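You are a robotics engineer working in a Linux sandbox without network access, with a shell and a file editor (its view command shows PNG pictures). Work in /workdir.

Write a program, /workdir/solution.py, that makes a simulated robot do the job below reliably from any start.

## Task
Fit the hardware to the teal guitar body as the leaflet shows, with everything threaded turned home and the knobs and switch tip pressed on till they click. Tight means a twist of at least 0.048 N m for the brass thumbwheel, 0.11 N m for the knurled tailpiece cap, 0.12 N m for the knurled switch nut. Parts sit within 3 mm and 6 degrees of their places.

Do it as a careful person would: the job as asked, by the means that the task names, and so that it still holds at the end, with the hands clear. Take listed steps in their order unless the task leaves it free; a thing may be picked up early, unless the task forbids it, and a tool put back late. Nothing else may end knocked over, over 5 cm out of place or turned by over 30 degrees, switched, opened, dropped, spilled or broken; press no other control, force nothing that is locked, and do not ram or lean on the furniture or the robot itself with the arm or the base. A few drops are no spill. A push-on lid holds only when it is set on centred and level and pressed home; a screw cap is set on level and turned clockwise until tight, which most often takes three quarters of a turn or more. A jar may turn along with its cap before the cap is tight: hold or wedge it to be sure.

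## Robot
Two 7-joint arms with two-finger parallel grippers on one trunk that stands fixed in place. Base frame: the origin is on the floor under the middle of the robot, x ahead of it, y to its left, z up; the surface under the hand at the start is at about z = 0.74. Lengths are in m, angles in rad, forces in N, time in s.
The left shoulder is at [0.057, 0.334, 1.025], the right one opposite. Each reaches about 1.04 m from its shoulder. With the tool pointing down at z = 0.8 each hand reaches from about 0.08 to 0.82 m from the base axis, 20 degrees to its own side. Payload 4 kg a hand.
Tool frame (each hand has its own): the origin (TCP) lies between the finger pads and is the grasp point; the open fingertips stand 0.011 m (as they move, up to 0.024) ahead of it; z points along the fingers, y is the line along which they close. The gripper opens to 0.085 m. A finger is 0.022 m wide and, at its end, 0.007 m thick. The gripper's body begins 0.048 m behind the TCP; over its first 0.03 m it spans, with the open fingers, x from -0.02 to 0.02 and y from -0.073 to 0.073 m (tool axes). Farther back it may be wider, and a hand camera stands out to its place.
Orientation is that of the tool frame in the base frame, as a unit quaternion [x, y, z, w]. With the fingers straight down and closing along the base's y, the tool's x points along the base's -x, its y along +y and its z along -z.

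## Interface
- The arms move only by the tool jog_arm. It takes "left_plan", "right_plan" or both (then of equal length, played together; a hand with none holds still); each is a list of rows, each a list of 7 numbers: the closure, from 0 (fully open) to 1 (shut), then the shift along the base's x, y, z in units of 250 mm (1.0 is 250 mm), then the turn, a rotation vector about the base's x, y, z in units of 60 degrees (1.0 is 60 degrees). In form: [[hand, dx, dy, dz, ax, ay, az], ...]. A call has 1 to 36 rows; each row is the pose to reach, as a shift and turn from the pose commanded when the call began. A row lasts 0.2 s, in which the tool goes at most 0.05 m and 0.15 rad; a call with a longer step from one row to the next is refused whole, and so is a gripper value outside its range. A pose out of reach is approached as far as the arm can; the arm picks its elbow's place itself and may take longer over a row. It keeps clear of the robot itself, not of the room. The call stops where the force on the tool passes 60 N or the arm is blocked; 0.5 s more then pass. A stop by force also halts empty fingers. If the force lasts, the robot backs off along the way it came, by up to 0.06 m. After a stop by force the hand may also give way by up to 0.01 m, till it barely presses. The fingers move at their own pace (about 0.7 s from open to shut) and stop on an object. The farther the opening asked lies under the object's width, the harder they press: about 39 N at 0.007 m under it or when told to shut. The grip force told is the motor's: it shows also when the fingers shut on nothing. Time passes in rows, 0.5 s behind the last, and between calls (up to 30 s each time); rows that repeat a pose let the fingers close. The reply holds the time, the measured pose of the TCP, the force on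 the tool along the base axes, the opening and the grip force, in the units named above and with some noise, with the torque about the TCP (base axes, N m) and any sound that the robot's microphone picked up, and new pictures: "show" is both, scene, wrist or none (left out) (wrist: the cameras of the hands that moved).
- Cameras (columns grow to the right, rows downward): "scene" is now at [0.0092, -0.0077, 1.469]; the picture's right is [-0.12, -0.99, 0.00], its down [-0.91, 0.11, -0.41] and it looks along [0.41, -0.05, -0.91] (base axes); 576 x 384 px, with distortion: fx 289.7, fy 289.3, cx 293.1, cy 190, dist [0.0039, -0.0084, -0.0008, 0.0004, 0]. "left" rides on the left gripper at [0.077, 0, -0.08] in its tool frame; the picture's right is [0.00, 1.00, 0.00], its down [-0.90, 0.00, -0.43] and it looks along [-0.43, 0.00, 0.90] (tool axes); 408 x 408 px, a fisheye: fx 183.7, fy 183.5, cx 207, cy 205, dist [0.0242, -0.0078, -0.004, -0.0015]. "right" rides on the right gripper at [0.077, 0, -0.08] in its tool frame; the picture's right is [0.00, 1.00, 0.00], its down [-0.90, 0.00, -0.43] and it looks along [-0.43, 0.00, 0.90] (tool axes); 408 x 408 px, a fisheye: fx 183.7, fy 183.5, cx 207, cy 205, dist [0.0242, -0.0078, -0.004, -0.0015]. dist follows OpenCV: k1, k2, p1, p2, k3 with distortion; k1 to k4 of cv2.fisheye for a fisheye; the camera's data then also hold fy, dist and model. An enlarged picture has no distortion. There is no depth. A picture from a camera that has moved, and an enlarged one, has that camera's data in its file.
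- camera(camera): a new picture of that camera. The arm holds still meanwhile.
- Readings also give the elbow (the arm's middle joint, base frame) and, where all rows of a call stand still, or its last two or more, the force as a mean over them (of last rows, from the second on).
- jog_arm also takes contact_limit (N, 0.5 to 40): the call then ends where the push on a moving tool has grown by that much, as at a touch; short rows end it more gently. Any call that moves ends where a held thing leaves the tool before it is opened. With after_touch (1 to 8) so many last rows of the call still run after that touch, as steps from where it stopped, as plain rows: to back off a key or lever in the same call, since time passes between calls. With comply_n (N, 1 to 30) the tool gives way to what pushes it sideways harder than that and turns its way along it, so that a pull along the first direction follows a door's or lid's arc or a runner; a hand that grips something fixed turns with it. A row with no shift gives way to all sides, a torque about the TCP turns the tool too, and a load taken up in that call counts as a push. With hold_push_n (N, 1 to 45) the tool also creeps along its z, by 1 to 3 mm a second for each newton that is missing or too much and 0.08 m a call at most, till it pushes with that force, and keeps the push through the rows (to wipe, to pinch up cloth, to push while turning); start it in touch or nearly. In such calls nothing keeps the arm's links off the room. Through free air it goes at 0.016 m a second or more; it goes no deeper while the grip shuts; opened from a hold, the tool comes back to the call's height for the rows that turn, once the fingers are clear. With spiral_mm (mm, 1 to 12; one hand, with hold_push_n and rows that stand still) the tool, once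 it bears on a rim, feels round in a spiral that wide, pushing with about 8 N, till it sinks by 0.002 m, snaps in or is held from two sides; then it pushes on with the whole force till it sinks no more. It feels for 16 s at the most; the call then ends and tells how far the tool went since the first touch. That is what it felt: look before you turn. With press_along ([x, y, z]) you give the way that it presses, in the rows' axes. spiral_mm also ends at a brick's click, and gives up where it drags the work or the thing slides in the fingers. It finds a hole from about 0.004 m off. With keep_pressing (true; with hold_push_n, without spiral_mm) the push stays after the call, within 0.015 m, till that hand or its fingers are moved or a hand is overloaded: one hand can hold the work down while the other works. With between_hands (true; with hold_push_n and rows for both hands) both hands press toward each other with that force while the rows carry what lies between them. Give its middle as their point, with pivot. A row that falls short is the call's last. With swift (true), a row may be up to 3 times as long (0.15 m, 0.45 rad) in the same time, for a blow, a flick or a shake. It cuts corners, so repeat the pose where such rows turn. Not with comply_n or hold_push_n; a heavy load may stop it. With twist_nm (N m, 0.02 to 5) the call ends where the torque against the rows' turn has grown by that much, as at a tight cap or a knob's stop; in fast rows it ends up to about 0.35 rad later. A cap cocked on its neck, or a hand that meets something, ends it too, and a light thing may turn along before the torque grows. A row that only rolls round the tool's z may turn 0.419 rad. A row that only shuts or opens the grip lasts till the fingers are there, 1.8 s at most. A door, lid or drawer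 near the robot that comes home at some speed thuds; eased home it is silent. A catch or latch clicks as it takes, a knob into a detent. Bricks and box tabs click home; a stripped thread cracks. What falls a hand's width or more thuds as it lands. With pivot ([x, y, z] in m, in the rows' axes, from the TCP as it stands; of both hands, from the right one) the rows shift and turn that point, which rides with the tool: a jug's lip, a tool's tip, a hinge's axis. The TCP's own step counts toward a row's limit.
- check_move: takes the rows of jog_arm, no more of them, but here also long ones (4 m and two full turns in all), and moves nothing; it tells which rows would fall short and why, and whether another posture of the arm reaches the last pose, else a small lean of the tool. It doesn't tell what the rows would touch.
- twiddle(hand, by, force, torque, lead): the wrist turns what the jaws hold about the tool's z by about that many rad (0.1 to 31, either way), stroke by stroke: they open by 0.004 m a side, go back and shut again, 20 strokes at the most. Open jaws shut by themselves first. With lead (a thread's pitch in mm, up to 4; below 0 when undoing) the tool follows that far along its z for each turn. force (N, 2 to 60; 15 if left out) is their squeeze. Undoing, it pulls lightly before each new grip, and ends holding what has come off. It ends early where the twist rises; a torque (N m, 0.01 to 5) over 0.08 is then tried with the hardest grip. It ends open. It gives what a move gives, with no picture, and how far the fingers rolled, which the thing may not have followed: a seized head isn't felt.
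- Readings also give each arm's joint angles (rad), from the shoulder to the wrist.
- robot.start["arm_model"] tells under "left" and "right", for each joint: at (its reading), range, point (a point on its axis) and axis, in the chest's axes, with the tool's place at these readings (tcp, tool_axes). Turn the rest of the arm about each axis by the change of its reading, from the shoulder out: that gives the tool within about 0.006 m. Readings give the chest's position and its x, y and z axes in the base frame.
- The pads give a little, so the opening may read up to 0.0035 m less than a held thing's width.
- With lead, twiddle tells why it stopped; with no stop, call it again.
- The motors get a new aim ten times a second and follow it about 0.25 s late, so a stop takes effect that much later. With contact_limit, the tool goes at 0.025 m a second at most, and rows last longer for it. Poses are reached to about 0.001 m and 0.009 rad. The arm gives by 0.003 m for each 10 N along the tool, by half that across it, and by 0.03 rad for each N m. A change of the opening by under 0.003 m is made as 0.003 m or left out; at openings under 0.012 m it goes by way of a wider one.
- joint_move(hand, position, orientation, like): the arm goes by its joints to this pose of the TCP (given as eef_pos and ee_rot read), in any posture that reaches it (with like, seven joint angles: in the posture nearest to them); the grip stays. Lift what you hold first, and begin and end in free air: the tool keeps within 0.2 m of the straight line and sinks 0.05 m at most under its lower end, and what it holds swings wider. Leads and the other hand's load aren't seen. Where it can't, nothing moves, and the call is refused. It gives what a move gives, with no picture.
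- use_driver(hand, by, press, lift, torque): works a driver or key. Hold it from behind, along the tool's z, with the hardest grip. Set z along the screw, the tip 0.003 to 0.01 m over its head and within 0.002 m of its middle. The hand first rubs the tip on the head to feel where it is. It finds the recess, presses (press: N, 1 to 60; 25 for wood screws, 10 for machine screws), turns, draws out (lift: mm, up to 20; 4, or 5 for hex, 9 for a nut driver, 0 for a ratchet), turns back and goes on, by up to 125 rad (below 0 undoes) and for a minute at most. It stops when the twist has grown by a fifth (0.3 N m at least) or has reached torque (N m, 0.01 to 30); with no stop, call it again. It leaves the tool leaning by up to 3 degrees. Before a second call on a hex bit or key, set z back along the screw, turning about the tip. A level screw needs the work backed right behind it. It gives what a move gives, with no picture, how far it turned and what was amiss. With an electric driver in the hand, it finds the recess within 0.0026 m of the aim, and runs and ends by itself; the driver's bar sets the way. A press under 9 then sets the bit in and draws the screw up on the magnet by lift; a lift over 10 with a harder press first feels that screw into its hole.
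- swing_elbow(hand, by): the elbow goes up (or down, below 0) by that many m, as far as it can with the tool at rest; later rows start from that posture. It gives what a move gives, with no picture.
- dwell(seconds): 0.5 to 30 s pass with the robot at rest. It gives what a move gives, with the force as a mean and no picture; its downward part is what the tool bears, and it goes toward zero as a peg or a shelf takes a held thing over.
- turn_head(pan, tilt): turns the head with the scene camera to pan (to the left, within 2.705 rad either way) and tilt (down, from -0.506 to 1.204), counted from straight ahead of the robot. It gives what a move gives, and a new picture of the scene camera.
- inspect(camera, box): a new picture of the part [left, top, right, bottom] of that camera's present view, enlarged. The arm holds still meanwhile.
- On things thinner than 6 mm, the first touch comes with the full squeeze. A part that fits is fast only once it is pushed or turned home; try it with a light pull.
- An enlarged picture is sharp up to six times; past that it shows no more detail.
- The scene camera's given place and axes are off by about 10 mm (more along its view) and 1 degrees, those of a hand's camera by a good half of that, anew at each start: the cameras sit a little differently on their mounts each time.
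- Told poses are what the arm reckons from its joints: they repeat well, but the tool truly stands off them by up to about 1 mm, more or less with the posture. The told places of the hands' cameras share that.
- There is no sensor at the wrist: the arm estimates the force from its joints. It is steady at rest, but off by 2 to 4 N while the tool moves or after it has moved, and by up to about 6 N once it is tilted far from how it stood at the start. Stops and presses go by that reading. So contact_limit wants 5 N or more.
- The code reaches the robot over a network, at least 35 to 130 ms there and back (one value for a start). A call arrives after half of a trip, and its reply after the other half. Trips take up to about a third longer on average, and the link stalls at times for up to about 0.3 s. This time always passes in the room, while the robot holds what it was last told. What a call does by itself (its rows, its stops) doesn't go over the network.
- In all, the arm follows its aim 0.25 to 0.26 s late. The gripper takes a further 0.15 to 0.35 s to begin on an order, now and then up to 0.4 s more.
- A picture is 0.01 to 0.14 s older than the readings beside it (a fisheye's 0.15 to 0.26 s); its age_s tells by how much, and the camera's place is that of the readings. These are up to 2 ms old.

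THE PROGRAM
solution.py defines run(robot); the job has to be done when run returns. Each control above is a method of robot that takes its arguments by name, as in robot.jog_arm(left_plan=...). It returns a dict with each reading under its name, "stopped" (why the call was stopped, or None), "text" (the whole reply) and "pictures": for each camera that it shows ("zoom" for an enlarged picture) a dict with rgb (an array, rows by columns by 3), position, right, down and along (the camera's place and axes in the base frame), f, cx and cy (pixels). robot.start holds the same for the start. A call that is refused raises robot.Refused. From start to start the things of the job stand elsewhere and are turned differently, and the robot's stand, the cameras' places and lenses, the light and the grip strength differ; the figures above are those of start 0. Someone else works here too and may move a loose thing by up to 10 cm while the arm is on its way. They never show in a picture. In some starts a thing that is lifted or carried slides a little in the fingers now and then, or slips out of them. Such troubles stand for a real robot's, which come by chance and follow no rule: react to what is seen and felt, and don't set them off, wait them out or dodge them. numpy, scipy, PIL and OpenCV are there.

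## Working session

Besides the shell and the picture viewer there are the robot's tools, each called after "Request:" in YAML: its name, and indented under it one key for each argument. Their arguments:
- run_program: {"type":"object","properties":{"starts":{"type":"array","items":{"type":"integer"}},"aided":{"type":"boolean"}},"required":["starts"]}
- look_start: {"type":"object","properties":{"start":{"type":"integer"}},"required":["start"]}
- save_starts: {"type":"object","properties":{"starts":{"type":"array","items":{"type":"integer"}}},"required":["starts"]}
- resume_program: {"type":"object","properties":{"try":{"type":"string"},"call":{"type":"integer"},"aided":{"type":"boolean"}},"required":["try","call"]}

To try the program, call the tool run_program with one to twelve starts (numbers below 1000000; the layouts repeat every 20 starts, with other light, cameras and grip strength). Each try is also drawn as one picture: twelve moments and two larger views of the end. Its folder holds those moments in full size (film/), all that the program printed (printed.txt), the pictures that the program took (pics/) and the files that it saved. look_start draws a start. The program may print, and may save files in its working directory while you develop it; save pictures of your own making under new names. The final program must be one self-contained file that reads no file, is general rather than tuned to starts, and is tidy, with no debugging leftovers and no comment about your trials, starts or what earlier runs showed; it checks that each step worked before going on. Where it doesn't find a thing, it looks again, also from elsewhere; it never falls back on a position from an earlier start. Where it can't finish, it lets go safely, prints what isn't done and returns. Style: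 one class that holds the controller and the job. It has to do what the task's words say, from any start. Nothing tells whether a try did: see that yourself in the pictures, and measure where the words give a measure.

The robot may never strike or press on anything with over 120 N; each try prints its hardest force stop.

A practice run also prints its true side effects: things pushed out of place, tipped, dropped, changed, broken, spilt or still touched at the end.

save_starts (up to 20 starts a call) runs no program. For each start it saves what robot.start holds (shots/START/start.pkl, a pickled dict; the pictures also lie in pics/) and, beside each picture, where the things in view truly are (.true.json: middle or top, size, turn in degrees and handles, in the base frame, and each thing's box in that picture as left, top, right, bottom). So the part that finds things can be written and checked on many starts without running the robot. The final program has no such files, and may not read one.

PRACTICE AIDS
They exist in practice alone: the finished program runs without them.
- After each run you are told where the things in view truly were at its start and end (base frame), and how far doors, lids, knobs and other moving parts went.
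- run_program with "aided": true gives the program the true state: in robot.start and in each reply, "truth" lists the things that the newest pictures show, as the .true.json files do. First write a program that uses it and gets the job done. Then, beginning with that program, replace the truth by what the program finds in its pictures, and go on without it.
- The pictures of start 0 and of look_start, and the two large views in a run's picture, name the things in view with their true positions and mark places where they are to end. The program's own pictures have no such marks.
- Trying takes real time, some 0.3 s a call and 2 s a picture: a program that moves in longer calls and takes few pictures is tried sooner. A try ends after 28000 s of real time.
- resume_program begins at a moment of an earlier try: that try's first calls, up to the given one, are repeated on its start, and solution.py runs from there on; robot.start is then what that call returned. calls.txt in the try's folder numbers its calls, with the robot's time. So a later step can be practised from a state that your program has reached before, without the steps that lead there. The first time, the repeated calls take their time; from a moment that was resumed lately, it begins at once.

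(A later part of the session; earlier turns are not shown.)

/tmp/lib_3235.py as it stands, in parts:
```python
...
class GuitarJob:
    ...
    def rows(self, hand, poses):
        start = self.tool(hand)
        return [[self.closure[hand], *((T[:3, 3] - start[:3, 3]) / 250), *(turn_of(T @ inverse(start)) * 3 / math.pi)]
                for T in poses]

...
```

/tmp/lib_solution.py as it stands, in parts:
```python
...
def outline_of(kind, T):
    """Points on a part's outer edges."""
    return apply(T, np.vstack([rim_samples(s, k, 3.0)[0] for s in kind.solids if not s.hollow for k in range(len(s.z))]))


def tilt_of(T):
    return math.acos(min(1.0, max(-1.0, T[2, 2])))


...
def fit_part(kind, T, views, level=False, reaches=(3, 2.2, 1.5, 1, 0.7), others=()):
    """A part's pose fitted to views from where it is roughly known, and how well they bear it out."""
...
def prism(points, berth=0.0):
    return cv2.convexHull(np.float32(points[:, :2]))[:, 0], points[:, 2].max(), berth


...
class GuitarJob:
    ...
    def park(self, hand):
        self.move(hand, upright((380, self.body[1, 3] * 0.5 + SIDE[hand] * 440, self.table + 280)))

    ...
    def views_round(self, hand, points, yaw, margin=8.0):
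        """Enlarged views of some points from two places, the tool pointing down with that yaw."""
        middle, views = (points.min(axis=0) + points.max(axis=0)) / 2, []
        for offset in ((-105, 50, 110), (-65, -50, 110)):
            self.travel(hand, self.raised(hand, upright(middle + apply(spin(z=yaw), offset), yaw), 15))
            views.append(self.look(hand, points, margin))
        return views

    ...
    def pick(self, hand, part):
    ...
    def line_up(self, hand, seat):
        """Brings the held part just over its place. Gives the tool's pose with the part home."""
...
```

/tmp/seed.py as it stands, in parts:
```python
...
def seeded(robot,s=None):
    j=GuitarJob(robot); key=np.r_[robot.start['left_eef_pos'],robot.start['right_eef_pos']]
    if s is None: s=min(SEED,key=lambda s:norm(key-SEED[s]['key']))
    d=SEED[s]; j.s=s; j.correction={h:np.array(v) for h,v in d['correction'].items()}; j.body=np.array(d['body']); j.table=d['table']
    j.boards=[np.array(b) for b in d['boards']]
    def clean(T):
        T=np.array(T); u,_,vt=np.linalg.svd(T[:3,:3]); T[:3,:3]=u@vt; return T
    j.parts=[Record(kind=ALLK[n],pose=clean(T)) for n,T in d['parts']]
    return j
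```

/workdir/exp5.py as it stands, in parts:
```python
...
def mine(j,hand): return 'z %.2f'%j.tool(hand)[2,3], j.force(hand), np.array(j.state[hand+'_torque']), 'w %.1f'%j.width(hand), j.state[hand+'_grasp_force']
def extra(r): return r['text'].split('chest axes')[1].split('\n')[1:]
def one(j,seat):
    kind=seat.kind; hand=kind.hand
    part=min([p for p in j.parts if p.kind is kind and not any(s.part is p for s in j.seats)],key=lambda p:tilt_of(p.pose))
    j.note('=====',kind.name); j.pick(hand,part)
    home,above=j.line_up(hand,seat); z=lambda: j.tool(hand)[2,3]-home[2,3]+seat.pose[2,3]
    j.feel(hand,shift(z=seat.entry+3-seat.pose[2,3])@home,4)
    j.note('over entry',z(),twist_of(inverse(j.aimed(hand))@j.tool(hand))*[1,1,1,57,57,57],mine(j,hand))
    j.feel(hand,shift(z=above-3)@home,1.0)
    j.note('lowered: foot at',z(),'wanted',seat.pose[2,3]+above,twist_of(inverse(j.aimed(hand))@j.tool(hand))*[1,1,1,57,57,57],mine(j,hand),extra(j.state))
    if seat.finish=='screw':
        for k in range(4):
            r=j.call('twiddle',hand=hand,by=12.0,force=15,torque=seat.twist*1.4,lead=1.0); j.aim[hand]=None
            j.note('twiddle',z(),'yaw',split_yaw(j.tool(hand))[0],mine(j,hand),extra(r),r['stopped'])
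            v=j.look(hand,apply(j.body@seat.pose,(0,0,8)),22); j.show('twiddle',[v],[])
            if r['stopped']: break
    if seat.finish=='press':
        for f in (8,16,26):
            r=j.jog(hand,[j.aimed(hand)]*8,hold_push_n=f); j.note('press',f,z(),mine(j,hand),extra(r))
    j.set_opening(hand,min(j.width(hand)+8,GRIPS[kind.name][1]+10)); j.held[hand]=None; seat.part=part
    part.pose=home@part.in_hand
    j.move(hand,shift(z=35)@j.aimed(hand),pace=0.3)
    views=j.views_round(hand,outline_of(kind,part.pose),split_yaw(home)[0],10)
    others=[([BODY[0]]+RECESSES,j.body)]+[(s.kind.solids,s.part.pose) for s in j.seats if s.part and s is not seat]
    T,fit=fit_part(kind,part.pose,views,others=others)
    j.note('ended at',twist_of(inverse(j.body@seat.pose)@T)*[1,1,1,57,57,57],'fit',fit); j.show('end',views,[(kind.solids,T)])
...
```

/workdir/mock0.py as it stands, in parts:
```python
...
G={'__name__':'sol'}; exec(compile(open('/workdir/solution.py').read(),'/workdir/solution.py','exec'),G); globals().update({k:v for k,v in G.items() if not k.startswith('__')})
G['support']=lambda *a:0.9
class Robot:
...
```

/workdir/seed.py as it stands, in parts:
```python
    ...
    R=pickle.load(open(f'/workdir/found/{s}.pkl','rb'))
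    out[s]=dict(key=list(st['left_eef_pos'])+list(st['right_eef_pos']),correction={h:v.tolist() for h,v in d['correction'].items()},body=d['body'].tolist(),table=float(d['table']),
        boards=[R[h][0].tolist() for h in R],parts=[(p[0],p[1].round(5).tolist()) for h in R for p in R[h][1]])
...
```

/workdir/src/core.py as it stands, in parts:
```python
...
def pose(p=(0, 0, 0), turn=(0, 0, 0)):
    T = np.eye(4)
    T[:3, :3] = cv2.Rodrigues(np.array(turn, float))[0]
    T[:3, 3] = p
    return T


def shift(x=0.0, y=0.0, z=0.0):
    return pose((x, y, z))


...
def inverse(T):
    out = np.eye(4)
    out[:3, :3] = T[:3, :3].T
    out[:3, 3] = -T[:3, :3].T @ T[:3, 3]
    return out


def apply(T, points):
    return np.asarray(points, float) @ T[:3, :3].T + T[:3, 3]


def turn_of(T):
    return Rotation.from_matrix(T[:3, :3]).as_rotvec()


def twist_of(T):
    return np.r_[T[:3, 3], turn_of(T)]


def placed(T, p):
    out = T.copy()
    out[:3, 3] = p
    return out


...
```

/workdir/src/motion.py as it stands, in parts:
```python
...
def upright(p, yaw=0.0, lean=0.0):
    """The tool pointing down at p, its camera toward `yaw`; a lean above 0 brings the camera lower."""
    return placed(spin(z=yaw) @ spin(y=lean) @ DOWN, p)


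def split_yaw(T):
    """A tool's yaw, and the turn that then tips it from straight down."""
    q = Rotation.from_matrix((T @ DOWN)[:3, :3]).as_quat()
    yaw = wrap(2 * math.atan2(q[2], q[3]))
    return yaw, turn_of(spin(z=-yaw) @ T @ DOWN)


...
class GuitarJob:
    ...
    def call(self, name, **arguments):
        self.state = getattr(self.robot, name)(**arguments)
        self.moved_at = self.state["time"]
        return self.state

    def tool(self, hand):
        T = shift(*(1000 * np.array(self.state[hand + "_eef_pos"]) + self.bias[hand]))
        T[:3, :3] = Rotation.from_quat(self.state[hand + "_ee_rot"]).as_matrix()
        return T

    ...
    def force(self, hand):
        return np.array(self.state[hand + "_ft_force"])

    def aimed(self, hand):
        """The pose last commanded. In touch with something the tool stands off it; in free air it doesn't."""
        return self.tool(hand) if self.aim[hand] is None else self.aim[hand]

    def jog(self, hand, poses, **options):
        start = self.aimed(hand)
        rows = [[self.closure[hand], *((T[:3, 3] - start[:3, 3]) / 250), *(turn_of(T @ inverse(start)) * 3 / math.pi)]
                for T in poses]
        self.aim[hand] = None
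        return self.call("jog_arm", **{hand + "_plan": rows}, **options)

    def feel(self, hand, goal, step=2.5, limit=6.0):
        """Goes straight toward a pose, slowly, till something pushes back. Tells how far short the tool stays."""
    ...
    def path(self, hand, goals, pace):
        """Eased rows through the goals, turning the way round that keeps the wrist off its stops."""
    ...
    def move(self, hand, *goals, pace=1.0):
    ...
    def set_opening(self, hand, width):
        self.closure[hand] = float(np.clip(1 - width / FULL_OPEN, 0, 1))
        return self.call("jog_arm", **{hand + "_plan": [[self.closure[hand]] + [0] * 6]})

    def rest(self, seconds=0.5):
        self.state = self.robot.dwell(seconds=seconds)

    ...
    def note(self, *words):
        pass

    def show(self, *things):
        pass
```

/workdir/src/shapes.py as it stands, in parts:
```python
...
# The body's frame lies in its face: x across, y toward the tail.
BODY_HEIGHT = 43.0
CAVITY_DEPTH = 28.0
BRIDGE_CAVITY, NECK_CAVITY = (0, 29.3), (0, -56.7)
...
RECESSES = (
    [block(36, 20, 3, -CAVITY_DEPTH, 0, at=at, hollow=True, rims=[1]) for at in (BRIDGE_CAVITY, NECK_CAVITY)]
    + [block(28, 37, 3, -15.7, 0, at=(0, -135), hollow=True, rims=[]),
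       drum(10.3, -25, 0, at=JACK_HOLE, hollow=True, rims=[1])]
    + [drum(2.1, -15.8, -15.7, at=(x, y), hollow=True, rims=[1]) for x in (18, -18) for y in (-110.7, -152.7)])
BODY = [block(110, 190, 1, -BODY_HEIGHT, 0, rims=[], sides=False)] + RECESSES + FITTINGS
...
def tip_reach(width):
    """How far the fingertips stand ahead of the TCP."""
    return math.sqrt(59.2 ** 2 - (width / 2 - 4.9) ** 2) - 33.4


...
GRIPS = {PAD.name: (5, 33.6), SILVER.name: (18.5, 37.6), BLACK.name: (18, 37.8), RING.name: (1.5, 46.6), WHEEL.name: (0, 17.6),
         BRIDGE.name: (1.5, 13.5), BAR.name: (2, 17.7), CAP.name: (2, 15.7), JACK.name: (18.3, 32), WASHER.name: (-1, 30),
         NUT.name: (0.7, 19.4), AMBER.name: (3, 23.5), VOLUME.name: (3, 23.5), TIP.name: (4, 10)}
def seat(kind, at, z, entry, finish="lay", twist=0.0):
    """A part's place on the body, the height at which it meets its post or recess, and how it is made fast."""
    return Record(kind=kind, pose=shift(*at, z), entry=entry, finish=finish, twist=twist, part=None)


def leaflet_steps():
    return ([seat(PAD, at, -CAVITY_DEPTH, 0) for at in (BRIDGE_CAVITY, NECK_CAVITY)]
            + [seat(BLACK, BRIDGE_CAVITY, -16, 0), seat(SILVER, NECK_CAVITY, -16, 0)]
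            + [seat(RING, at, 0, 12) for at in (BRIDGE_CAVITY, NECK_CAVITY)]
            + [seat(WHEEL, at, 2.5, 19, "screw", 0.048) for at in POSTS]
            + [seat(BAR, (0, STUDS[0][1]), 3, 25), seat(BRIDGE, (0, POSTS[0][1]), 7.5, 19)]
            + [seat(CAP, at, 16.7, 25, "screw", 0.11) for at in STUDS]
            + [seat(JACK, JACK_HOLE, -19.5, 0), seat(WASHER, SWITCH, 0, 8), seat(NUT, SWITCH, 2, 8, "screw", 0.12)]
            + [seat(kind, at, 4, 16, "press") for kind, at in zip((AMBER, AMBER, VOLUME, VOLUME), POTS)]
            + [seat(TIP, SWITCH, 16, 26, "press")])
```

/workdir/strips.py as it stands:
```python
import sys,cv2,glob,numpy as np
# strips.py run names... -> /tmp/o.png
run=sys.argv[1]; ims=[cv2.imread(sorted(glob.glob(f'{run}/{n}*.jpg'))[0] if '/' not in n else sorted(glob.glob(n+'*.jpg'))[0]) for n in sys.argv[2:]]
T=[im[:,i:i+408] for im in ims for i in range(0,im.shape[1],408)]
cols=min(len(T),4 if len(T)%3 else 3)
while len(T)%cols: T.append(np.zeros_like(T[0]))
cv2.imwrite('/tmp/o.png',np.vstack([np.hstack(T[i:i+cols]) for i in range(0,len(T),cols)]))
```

View /tmp/o.png

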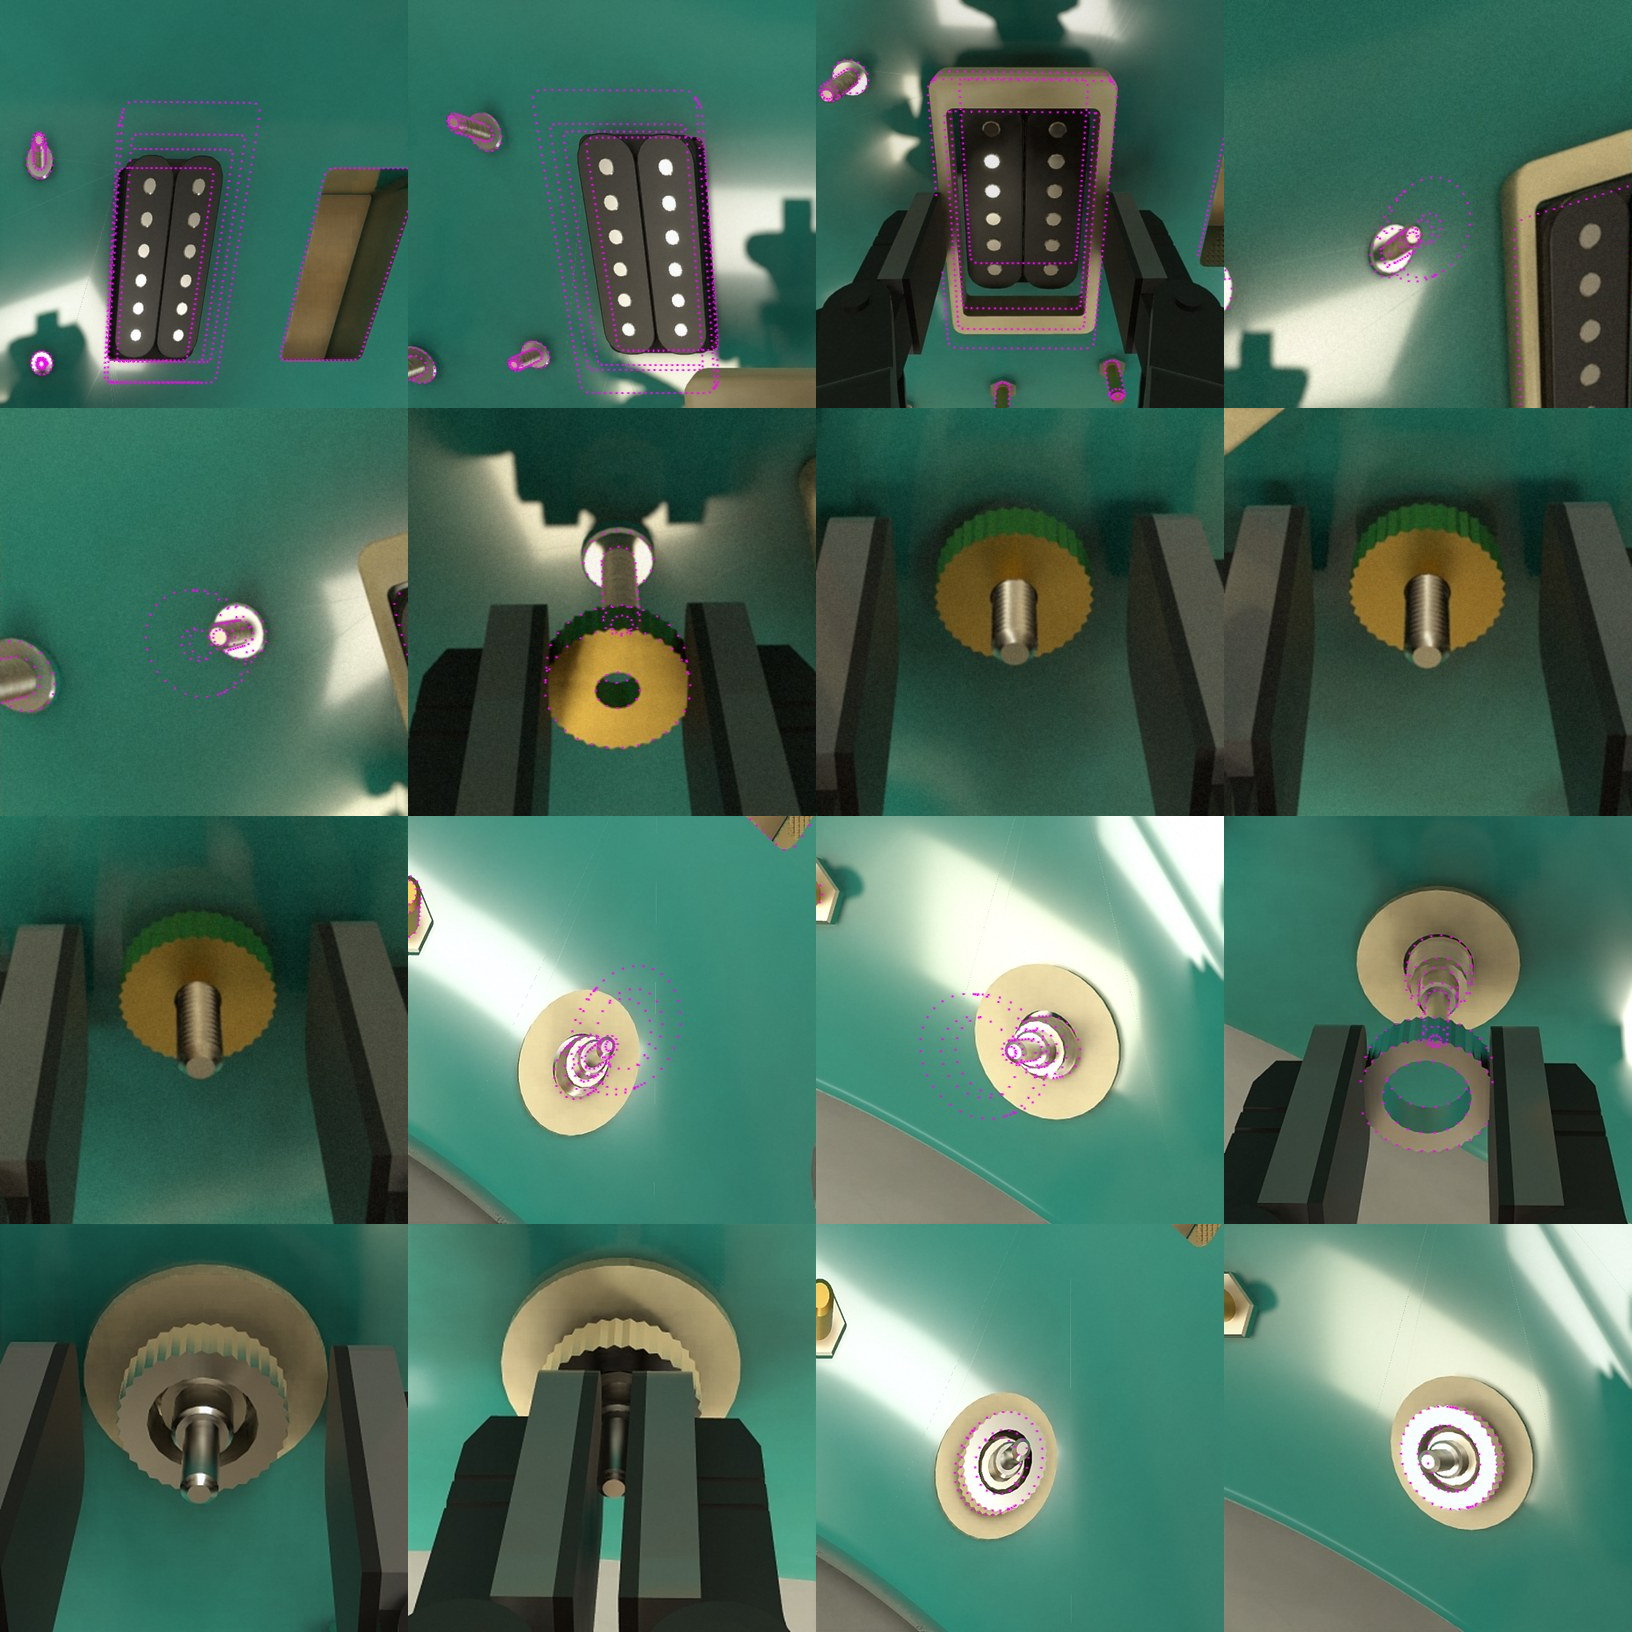

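View /workdir/runs/014_start1/film.png

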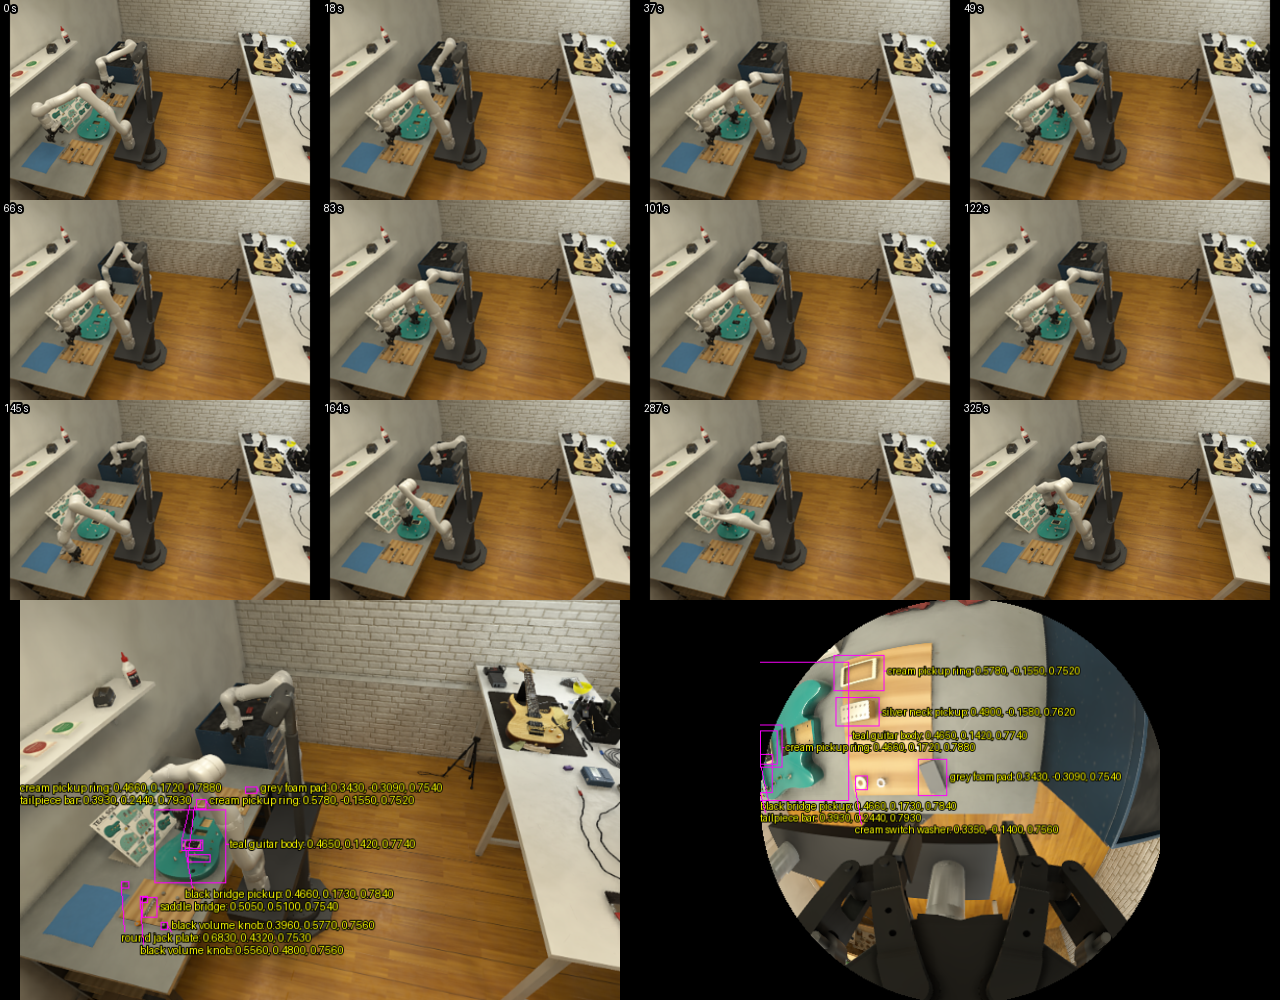

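```bash
cd /workdir
sed -i 's/^BODY_HEIGHT = 43.0/BODY_HEIGHT = 44.0/; s/^CAVITY_DEPTH = 28.0/CAVITY_DEPTH = 26.0/' src/shapes.py
sed -i 's/seat(BLACK, BRIDGE_CAVITY, -16, 0), seat(SILVER, NECK_CAVITY, -16, 0)/seat(BLACK, BRIDGE_CAVITY, -14, 0), seat(SILVER, NECK_CAVITY, -14, 0)/; s/seat(WHEEL, at, 2.5, 19/seat(WHEEL, at, 3, 19/; s/seat(BRIDGE, (0, POSTS\[0\]\[1\]), 7.5, 19)/seat(BRIDGE, (0, POSTS[0][1]), 8, 19)/; s/seat(TIP, SWITCH, 16, 26/seat(TIP, SWITCH, 14.2, 26/; s/seat(kind, at, 4, 16, "press")/seat(kind, at, 3.5, 16, "press")/' src/shapes.py
sed -i "s/table=float(d\['table'\])/table=float(d['body'][2,3]-44)/" seed.py
sed -i "s/j.boards=\[np.array(b) for b in d\['boards'\]\]/j.boards=[placed(np.array(b),(b[0][3],b[1][3],j.table)) for b in d['boards']]/" seed.py
python3 seed.py 1 0 16 3 13 14
python3 - <<'E'
s=open('/workdir/exp5.py').read()
head=s[:s.index('def one(')]
open('/workdir/exp6.py','w').write(head+'''
def ex(r): return [l for l in extra(r) if 'head pan' not in l]
def bring(j,seat,off=(0,0,0)):
    kind=seat.kind; hand=kind.hand
    part=min([p for p in j.parts if p.kind is kind and not any(s.part is p for s in j.seats)],key=lambda p:tilt_of(p.pose))
    j.note('=====',kind.name); j.pick(hand,part)
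    home,above=j.line_up(hand,seat); j.z=lambda: j.tool(hand)[2,3]-home[2,3]+seat.pose[2,3]
    goal=shift(z=seat.entry+2.5-seat.pose[2,3])@shift(*off)@home
    j.move(hand,goal,pace=0.1); j.note('over entry',twist_of(inverse(goal)@j.tool(hand))*[1,1,1,57,57,57])
    for k in range(2):
        j.jog(hand,[goal]); j.note('  corrected',twist_of(inverse(goal)@j.tool(hand))*[1,1,1,57,57,57])
    j.feel(hand,shift(z=above-3)@shift(*off)@home,1.5)
    j.note('lowered: foot at',j.z(),'wanted',seat.pose[2,3]+above,twist_of(inverse(j.aimed(hand))@j.tool(hand))*[1,1,1,57,57,57],mine(j,hand))
    if j.z()>seat.entry-1.5:
        r=j.jog(hand,[j.aimed(hand)]*3,hold_push_n=8,spiral_mm=4); j.note('spiral',j.z(),twist_of(inverse(home)@j.tool(hand))*[1,1,1,57,57,57],mine(j,hand),ex(r))
        j.feel(hand,placed(home,(*j.tool(hand)[:2,3],home[2,3]+above-3)),1.5); j.note('lowered again',j.z(),mine(j,hand))
    return hand,part,home
def leave(j,seat,hand,part,home,look=True):
    kind=seat.kind
    j.set_opening(hand,GRIPS[kind.name][1]+8); j.held[hand]=None; seat.part=part; part.pose=home@part.in_hand
    j.move(hand,shift(z=35)@j.aimed(hand),pace=0.3)
    if look: check(j,seat,hand,home)
def check(j,seat,hand,home):
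    part,kind=seat.part,seat.kind
    views=j.views_round(hand,outline_of(kind,part.pose),split_yaw(home)[0],10)
    others=[([BODY[0]]+RECESSES,j.body)]+[(s.kind.solids,s.part.pose) for s in j.seats if s.part and s is not seat]
    T,fit=fit_part(kind,part.pose,views,others=others)
    j.note('ended at',twist_of(inverse(j.body@seat.pose)@T)*[1,1,1,57,57,57],'fit',fit); j.show('end',views,[(kind.solids,T)])
def screw(j,seat,torques,lead,off=(0,0,0)):
    hand,part,home=bring(j,seat,off); j.held[hand]=None
    for t in torques:
        for k in range(3):
            r=j.call('twiddle',hand=hand,by=20.0,force=15,torque=t,lead=lead); j.aim[hand]=None
            j.note('twiddle',t,j.z(),twist_of(inverse(home)@j.tool(hand))[:2],'yaw',split_yaw(j.tool(hand))[0],j.state[hand+'_joint angles'][6],mine(j,hand),ex(r))
            if r['stopped']: break
        if 'crack' in r['text'] or not r['stopped']: break
    leave(j,seat,hand,part,home)
def press(j,seat,off=(0,0,0)):
    hand,part,home=bring(j,seat,off); foot=j.z(); leave(j,seat,hand,part,home,False)
    j.set_opening(hand,2); top=lambda: j.tool(hand)[2,3]-tip_reach(2)+0.5-j.body[2,3]-seat.kind.height
    T=upright(apply(j.body@seat.pose,(0,0,seat.kind.height+tip_reach(2))),split_yaw(home)[0])
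    j.move(hand,shift(z=foot-seat.pose[2,3]+4)@T,pace=0.3); j.feel(hand,shift(z=-3)@T,1.5); j.note('touched top: foot',top(),mine(j,hand))
    for k in range(7):
        r=j.jog(hand,[shift(z=-2.5)@j.aimed(hand)]*2); j.aim[hand]=None
        j.note('press',top(),mine(j,hand),ex(r))
        if j.force(hand)[2]>32: break
    j.move(hand,shift(z=45)@j.tool(hand),pace=0.2); j.set_opening(hand,30); check(j,seat,hand,home)
def precision(j,hand):
    rng=np.random.default_rng(1); C=j.tool(hand)
    def go(poses):
        nonlocal C
        j.aim[hand]=C; j.jog(hand,poses); C=poses[-1]
    err=lambda G: np.r_[j.tool(hand)[:3,3]-G[:3,3],turn_of(j.tool(hand)@inverse(G))*57]
    for k in range(9):
        G=upright(j.body[:3,3]+(rng.uniform(-100,50),rng.uniform(0,150),100),rng.uniform(-.3,.3))
        j.aim[hand]=C; go(j.path(hand,[shift(z=30)@G,G],1.0)); j.note('arrive',err(G)); j.rest(); j.note('  rested',err(G))
        G=shift(z=-15)@G; j.aim[hand]=C; go(j.path(hand,[G],0.1)); j.note('  lower',err(G))
        for i in range(3):
            e=err(G); go([placed(pose(turn=-e[3:]/57*(1,0.5,0)[k%3])@C,C[:3,3]-e[:3]*(1,0.5,1)[k%3])]); j.note('  fix',k%3,err(G),err(C)[:3])
        G=shift(z=-6)@G; go([shift(z=-1.5*i)@C for i in range(1,5)]); j.note('  down',err(G))
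def run(robot):
    j=seeded(robot); j.park('right'); j.park('left'); S=j.seats
    j.fixtures=[prism(j.body[:3,3]+np.array([(x,y,z-43) for x in (195+z*0.55,360) for y in (-220,220)]),10) for z in (30,70,110,160,257)]
    def lay(seat,off=(0,0,0)): leave(j,seat,*bring(j,seat,off))
    if j.s==0: screw(j,S[6],(0.07,0.1,0.14,0.2,0.3),0.75,(0,2,0))
    if j.s==16: lay(S[8],(0,2.5,0)); screw(j,S[10],(0.15,0.2,0.3,0.45),1.0)
    if j.s==3: lay(S[13]); screw(j,S[14],(0.15,0.2,0.3,0.45),1.0,(2,0,0))
    if j.s==13: press(j,S[15]); press(j,S[17],(0,2,0)); j.move('left',shift(z=100)@j.tool('left')); j.park('left'); press(j,S[19],(2,0,0))
    if j.s==14: precision(j,'left')
''')
E
./build.sh /tmp/seed.py exp6.py; python3 mock0.py 0 16 3 13 14
```

```text
Traceback (most recent call last):
  File "/workdir/mock0.py", line 35, in <module>
    R=Robot(int(n)); G['run'](R); print(n,'calls',R.n,'sim',R.t)
                     ~~~~~~~~^^^
  File "/workdir/solution.py", line 1290, in run
    if j.s==0: screw(j,S[6],(0.07,0.1,0.14,0.2,0.3),0.75,(0,2,0))
               ~~~~~^^^^^^^^^^^^^^^^^^^^^^^^^^^^^^^^^^^^^^^^^^^^^
  File "/workdir/solution.py", line 1255, in screw
    hand,part,home=bring(j,seat,off); j.held[hand]=None
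                   ~~~~~^^^^^^^^^^^^
  File "/workdir/solution.py", line 1231, in bring
    j.note('=====',kind.name); j.pick(hand,part)
                               ~~~~~~^^^^^^^^^^^
  File "/workdir/solution.py", line 1106, in pick
    grasp = self.plan_grasp(hand, part)
  File "/workdir/solution.py", line 1083, in plan_grasp
    raise Setback(f"there is no room for the fingers at the {kind.name}")
sol.Setback: there is no room for the fingers at the thumbwheel
```

```bash
cd /workdir; sed -i "s/^G\['support'\]=lambda \*a:0.9/G['support']=lambda *a:0.9; G['settle']=lambda k,T,*a,**o:(T,0.9)/" mock0.py; python3 mock0.py 0 16 3 13 14
```

```text
0 calls 40 sim 74.10000000000005
16 calls 73 sim 105.60000000000032
3 calls 73 sim 103.20000000000029
13 calls 141 sim 152.29999999999995
14 calls 67 sim 84.90000000000036
```

Request:
run_program:
  starts: [0,16,3,13,14]

```text
start 0: the program ran to its end; ended at 258 s after 45 calls; force stops 0; side effects: none; picture: runs/015_start0/film.png
truly, at the start (base frame, m): teal guitar body middle [0.465, -0.015, 0.774], turned -90.0 degrees; grey foam pad middle [0.405, -0.308, 0.754], turned 0.0 degrees; silver neck pickup middle [0.486, -0.323, 0.762], turned 0.0 degrees; cream pickup ring middle [0.61, -0.304, 0.752], turned 163.0 degrees; grey foam pad middle [0.386, -0.475, 0.751], turned 126.0 degrees; black bridge pickup middle [0.483, -0.492, 0.754], turned 99.0 degrees; cream pickup ring middle [0.589, -0.452, 0.752], turned -140.0 degrees; saddle bridge middle [0.505, 0.36, 0.754], turned 0.0 degrees; tailpiece bar middle [0.607, 0.379, 0.755], turned 92.0 degrees; round jack plate middle [0.599, 0.271, 0.761], turned 66.0 degrees; cream switch washer middle [0.335, -0.29, 0.756], turned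 180.0 degrees; brass thumbwheel middle [0.43, 0.405, 0.757], turned 180.0 degrees; knurled tailpiece cap middle [0.488, 0.234, 0.755], turned -131.0 degrees; brass thumbwheel middle [0.43, 0.355, 0.757], turned 180.0 degrees; knurled tailpiece cap middle [0.474, 0.301, 0.755], turned -26.0 degrees; black volume knob middle [0.556, 0.439, 0.753], turned -9.0 degrees
truly, at the end (base frame, m): teal guitar body middle [0.467, -0.007, 0.774], turned -89.0 degrees; grey foam pad middle [0.405, -0.308, 0.754], turned 0.0 degrees; silver neck pickup middle [0.486, -0.323, 0.762], turned 0.0 degrees; cream pickup ring middle [0.61, -0.304, 0.752], turned 163.0 degrees; grey foam pad middle [0.386, -0.475, 0.751], turned 126.0 degrees; black bridge pickup middle [0.483, -0.492, 0.754], turned 99.0 degrees; cream pickup ring middle [0.589, -0.452, 0.752], turned -140.0 degrees; saddle bridge middle [0.505, 0.36, 0.754], turned 0.0 degrees; tailpiece bar middle [0.607, 0.379, 0.755], turned 92.0 degrees; round jack plate middle [0.599, 0.271, 0.761], turned 66.0 degrees; cream switch washer middle [0.335, -0.29, 0.756], turned 180.0 degrees; brass thumbwheel middle [0.503, 0.076, 0.79], turned -177.0 degrees; knurled tailpiece cap middle [0.488, 0.234, 0.755], turned -131.0 degrees; brass thumbwheel middle [0.43, 0.355, 0.757], turned 180.0 degrees; knurled tailpiece cap middle [0.474, 0.301, 0.755], turned -26.0 degrees; black volume knob middle [0.556, 0.439, 0.753], turned -9.0 degrees

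start 16: the program ran to its end; ended at 474 s after 78 calls; force stops 0; side effects: none; picture: runs/015_start16/film.png
truly, at the start (base frame, m): teal guitar body middle [0.565, 0.135, 0.774], turned -90.0 degrees; grey foam pad middle [0.519, -0.147, 0.754], turned 47.0 degrees; silver neck pickup middle [0.59, -0.158, 0.762], turned 0.0 degrees; cream pickup ring middle [0.678, -0.155, 0.752], turned 0.0 degrees; grey foam pad middle [0.426, -0.276, 0.754], turned -85.0 degrees; black bridge pickup middle [0.58, -0.297, 0.762], turned -2.0 degrees; cream pickup ring middle [0.712, -0.275, 0.752], turned -91.0 degrees; saddle bridge middle [0.628, 0.491, 0.754], turned 175.0 degrees; tailpiece bar middle [0.714, 0.529, 0.755], turned 88.0 degrees; round jack plate middle [0.64, 0.415, 0.761], turned -180.0 degrees; cream switch washer middle [0.435, -0.14, 0.756], turned 180.0 degrees; brass thumbwheel middle [0.53, 0.555, 0.757], turned -180.0 degrees; knurled tailpiece cap middle [0.552, 0.372, 0.748], turned -4.0 degrees; brass thumbwheel middle [0.53, 0.505, 0.757], turned 180.0 degrees; knurled tailpiece cap middle [0.497, 0.439, 0.755], turned -58.0 degrees; black volume knob middle [0.47, 0.575, 0.756], turned 100.0 degrees
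truly, at the end (base frame, m): teal guitar body middle [0.565, 0.135, 0.774], turned -90.0 degrees; grey foam pad middle [0.519, -0.147, 0.754], turned 47.0 degrees; silver neck pickup middle [0.59, -0.158, 0.762], turned 0.0 degrees; cream pickup ring middle [0.678, -0.155, 0.752], turned 0.0 degrees; grey foam pad middle [0.426, -0.276, 0.754], turned -85.0 degrees; black bridge pickup middle [0.58, -0.297, 0.762], turned -2.0 degrees; cream pickup ring middle [0.712, -0.275, 0.752], turned -91.0 degrees; saddle bridge middle [0.628, 0.491, 0.754], turned 175.0 degrees; tailpiece bar middle [0.565, 0.266, 0.794], turned 90.0 degrees; round jack plate middle [0.64, 0.415, 0.761], turned 180.0 degrees; cream switch washer middle [0.435, -0.14, 0.756], turned 180.0 degrees; brass thumbwheel middle [0.53, 0.555, 0.757], turned 180.0 degrees; knurled tailpiece cap middle [0.552, 0.372, 0.748], turned -4.0 degrees; brass thumbwheel middle [0.53, 0.505, 0.757], turned 180.0 degrees; knurled tailpiece cap middle [0.606, 0.265, 0.808], turned -142.0 degrees; black volume knob middle [0.47, 0.575, 0.756], turned 101.0 degrees

start 3: the program ran to its end; ended at 310 s after 75 calls; force stops 0; side effects: none; picture: runs/015_start3/film.png
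truly, at the start (base frame, m): teal guitar body middle [0.504, 0.088, 0.774], turned -90.0 degrees; grey foam pad middle [0.455, -0.208, 0.754], turned 0.0 degrees; silver neck pickup middle [0.515, -0.191, 0.762], turned 166.0 degrees; cream pickup ring middle [0.608, -0.227, 0.752], turned -5.0 degrees; grey foam pad middle [0.422, -0.352, 0.754], turned -70.0 degrees; black bridge pickup middle [0.54, -0.411, 0.754], turned 178.0 degrees; cream pickup ring middle [0.649, -0.367, 0.749], turned 104.0 degrees; saddle bridge middle [0.564, 0.487, 0.754], turned -170.0 degrees; tailpiece bar middle [0.653, 0.422, 0.755], turned 154.0 degrees; round jack plate middle [0.59, 0.365, 0.761], turned 180.0 degrees; cream switch washer middle [0.385, -0.19, 0.756], turned 180.0 degrees; brass thumbwheel middle [0.48, 0.505, 0.757], turned 180.0 degrees; knurled tailpiece cap middle [0.455, 0.392, 0.755], turned -14.0 degrees; brass thumbwheel middle [0.48, 0.455, 0.757], turned 180.0 degrees; knurled tailpiece cap middle [0.54, 0.375, 0.755], turned 166.0 degrees; black volume knob middle [0.409, 0.538, 0.753], turned 38.0 degrees
truly, at the end (base frame, m): teal guitar body middle [0.511, 0.091, 0.774], turned -89.0 degrees; grey foam pad middle [0.455, -0.208, 0.754], turned 0.0 degrees; silver neck pickup middle [0.515, -0.191, 0.762], turned 166.0 degrees; cream pickup ring middle [0.608, -0.227, 0.752], turned -5.0 degrees; grey foam pad middle [0.422, -0.352, 0.754], turned -70.0 degrees; black bridge pickup middle [0.54, -0.411, 0.754], turned 178.0 degrees; cream pickup ring middle [0.649, -0.367, 0.749], turned 104.0 degrees; saddle bridge middle [0.564, 0.487, 0.754], turned -170.0 degrees; tailpiece bar middle [0.653, 0.422, 0.755], turned 154.0 degrees;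 round jack plate middle [0.59, 0.365, 0.761], turned 180.0 degrees; cream switch washer middle [0.386, -0.193, 0.756], turned 177.0 degrees; brass thumbwheel middle [0.48, 0.505, 0.757], turned 180.0 degrees; knurled tailpiece cap middle [0.455, 0.392, 0.755], turned -14.0 degrees; brass thumbwheel middle [0.48, 0.455, 0.757], turned 180.0 degrees; knurled tailpiece cap middle [0.54, 0.375, 0.755], turned 166.0 degrees; black volume knob middle [0.409, 0.538, 0.753], turned 38.0 degrees

start 13: the program crashed; ended at 76 s after 44 calls; force stops 0; side effects: none; picture: runs/015_start13/film.png
truly, at the start (base frame, m): teal guitar body middle [0.57, 0.077, 0.774], turned -89.0 degrees; grey foam pad middle [0.505, -0.208, 0.754], turned 0.0 degrees; silver neck pickup middle [0.59, -0.208, 0.762], turned 0.0 degrees; cream pickup ring middle [0.739, -0.244, 0.75], turned -17.0 degrees; grey foam pad middle [0.496, -0.324, 0.754], turned 144.0 degrees; black bridge pickup middle [0.533, -0.41, 0.754], turned -120.0 degrees; cream pickup ring middle [0.731, -0.351, 0.75], turned -119.0 degrees; saddle bridge middle [0.622, 0.529, 0.754], turned -32.0 degrees; tailpiece bar middle [0.675, 0.46, 0.755], turned 0.0 degrees; round jack plate middle [0.667, 0.358, 0.761], turned -37.0 degrees; cream switch washer middle [0.435, -0.19, 0.756], turned 180.0 degrees; brass thumbwheel middle [0.53, 0.505, 0.757], turned -180.0 degrees; knurled tailpiece cap middle [0.588, 0.335, 0.755], turned 16.0 degrees; brass thumbwheel middle [0.53, 0.455, 0.757], turned 180.0 degrees; knurled tailpiece cap middle [0.498, 0.362, 0.755], turned 47.0 degrees; black volume knob middle [0.572, 0.451, 0.756], turned -178.0 degrees
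truly, at the end (base frame, m): teal guitar body middle [0.57, 0.075, 0.774], turned -90.0 degrees; grey foam pad middle [0.505, -0.208, 0.754], turned 0.0 degrees; silver neck pickup middle [0.59, -0.208, 0.762], turned 0.0 degrees; cream pickup ring middle [0.739, -0.244, 0.75], turned -17.0 degrees; grey foam pad middle [0.496, -0.324, 0.754], turned 144.0 degrees; black bridge pickup middle [0.533, -0.41, 0.754], turned -120.0 degrees; cream pickup ring middle [0.731, -0.351, 0.75], turned -119.0 degrees; saddle bridge middle [0.622, 0.529, 0.754], turned -32.0 degrees; tailpiece bar middle [0.675, 0.46, 0.755], turned 0.0 degrees; round jack plate middle [0.667, 0.358, 0.761], turned -37.0 degrees; cream switch washer middle [0.435, -0.19, 0.756], turned 180.0 degrees; brass thumbwheel middle [0.53, 0.505, 0.757], turned 180.0 degrees; knurled tailpiece cap middle [0.588, 0.335, 0.755], turned 16.0 degrees; brass thumbwheel middle [0.53, 0.455, 0.757], turned 180.0 degrees; knurled tailpiece cap middle [0.498, 0.362, 0.755], turned 47.0 degrees; black volume knob middle [0.572, 0.451, 0.756], turned -178.0 degrees
Traceback (most recent call last):
  File "solution.py", line 1293, in run
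    if j.s==13: press(j,S[15]); press(j,S[17],(0,2,0)); j.move('left',shift(z=100)@j.tool('left')); j.park('left'); press(j,S[19],(2,0,0))
                ~~~~~^^^^^^^^^
  File "solution.py", line 1272, in press
    j.move(hand,shift(z=45)@j.tool(hand),pace=0.2); j.set_opening(hand,30); check(j,seat,hand,home)
    ~~~~~~^^^^^^^^^^^^^^^^^^^^^^^^^^^^^^^^^^^^^^^^
  File "solution.py", line 876, in move
    raise Setback(f"the {hand} arm was stopped: {reply['stopped']}")
<run_path>.Setback: the left arm was stopped: stopped in row 5 (left hand): the held thing left the tool; the commanded pose is now the measured one

start 14: the program ran to its end; ended at 82 s after 67 calls; force stops 0; side effects: none; picture: runs/015_start14/film.png
truly, at the start (base frame, m): teal guitar body middle [0.461, -0.008, 0.774], turned -90.0 degrees; grey foam pad middle [0.422, -0.288, 0.754], turned 142.0 degrees; silver neck pickup middle [0.49, -0.308, 0.762], turned 0.0 degrees; cream pickup ring middle [0.57, -0.295, 0.752], turned 33.0 degrees; grey foam pad middle [0.607, -0.469, 0.752], turned 169.0 degrees; black bridge pickup middle [0.448, -0.507, 0.754], turned -43.0 degrees; cream pickup ring middle [0.627, -0.39, 0.751], turned -91.0 degrees; saddle bridge middle [0.461, 0.409, 0.754], turned 178.0 degrees; tailpiece bar middle [0.629, 0.331, 0.754], turned -113.0 degrees; round jack plate middle [0.656, 0.25, 0.753], turned -41.0 degrees; cream switch washer middle [0.335, -0.29, 0.756], turned 180.0 degrees; brass thumbwheel middle [0.43, 0.405, 0.757], turned 180.0 degrees; knurled tailpiece cap middle [0.369, 0.277, 0.755], turned 79.0 degrees; brass thumbwheel middle [0.43, 0.355, 0.757], turned 180.0 degrees; knurled tailpiece cap middle [0.4, 0.252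, 0.755], turned 5.0 degrees; black volume knob middle [0.526, 0.417, 0.756], turned 63.0 degrees
truly, at the end (base frame, m): teal guitar body middle [0.461, -0.008, 0.774], turned -90.0 degrees; grey foam pad middle [0.422, -0.288, 0.754], turned 142.0 degrees; silver neck pickup middle [0.49, -0.308, 0.762], turned 0.0 degrees; cream pickup ring middle [0.57, -0.295, 0.752], turned 33.0 degrees; grey foam pad middle [0.607, -0.469, 0.752], turned 169.0 degrees; black bridge pickup middle [0.448, -0.507, 0.754], turned -43.0 degrees; cream pickup ring middle [0.627, -0.39, 0.751], turned -91.0 degrees; saddle bridge middle [0.461, 0.409, 0.754], turned 178.0 degrees; tailpiece bar middle [0.629, 0.331, 0.754], turned -113.0 degrees; round jack plate middle [0.656, 0.25, 0.753], turned -41.0 degrees; cream switch washer middle [0.335, -0.29, 0.756], turned 180.0 degrees; brass thumbwheel middle [0.43, 0.405, 0.757], turned 180.0 degrees; knurled tailpiece cap middle [0.369, 0.277, 0.755], turned 79.0 degrees; brass thumbwheel middle [0.43, 0.355, 0.757], turned 180.0 degrees; knurled tailpiece cap middle [0.4, 0.252, 0.755], turned 5.0 degrees; black volume knob middle [0.526, 0.417, 0.756], turned 63.0 degrees
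```

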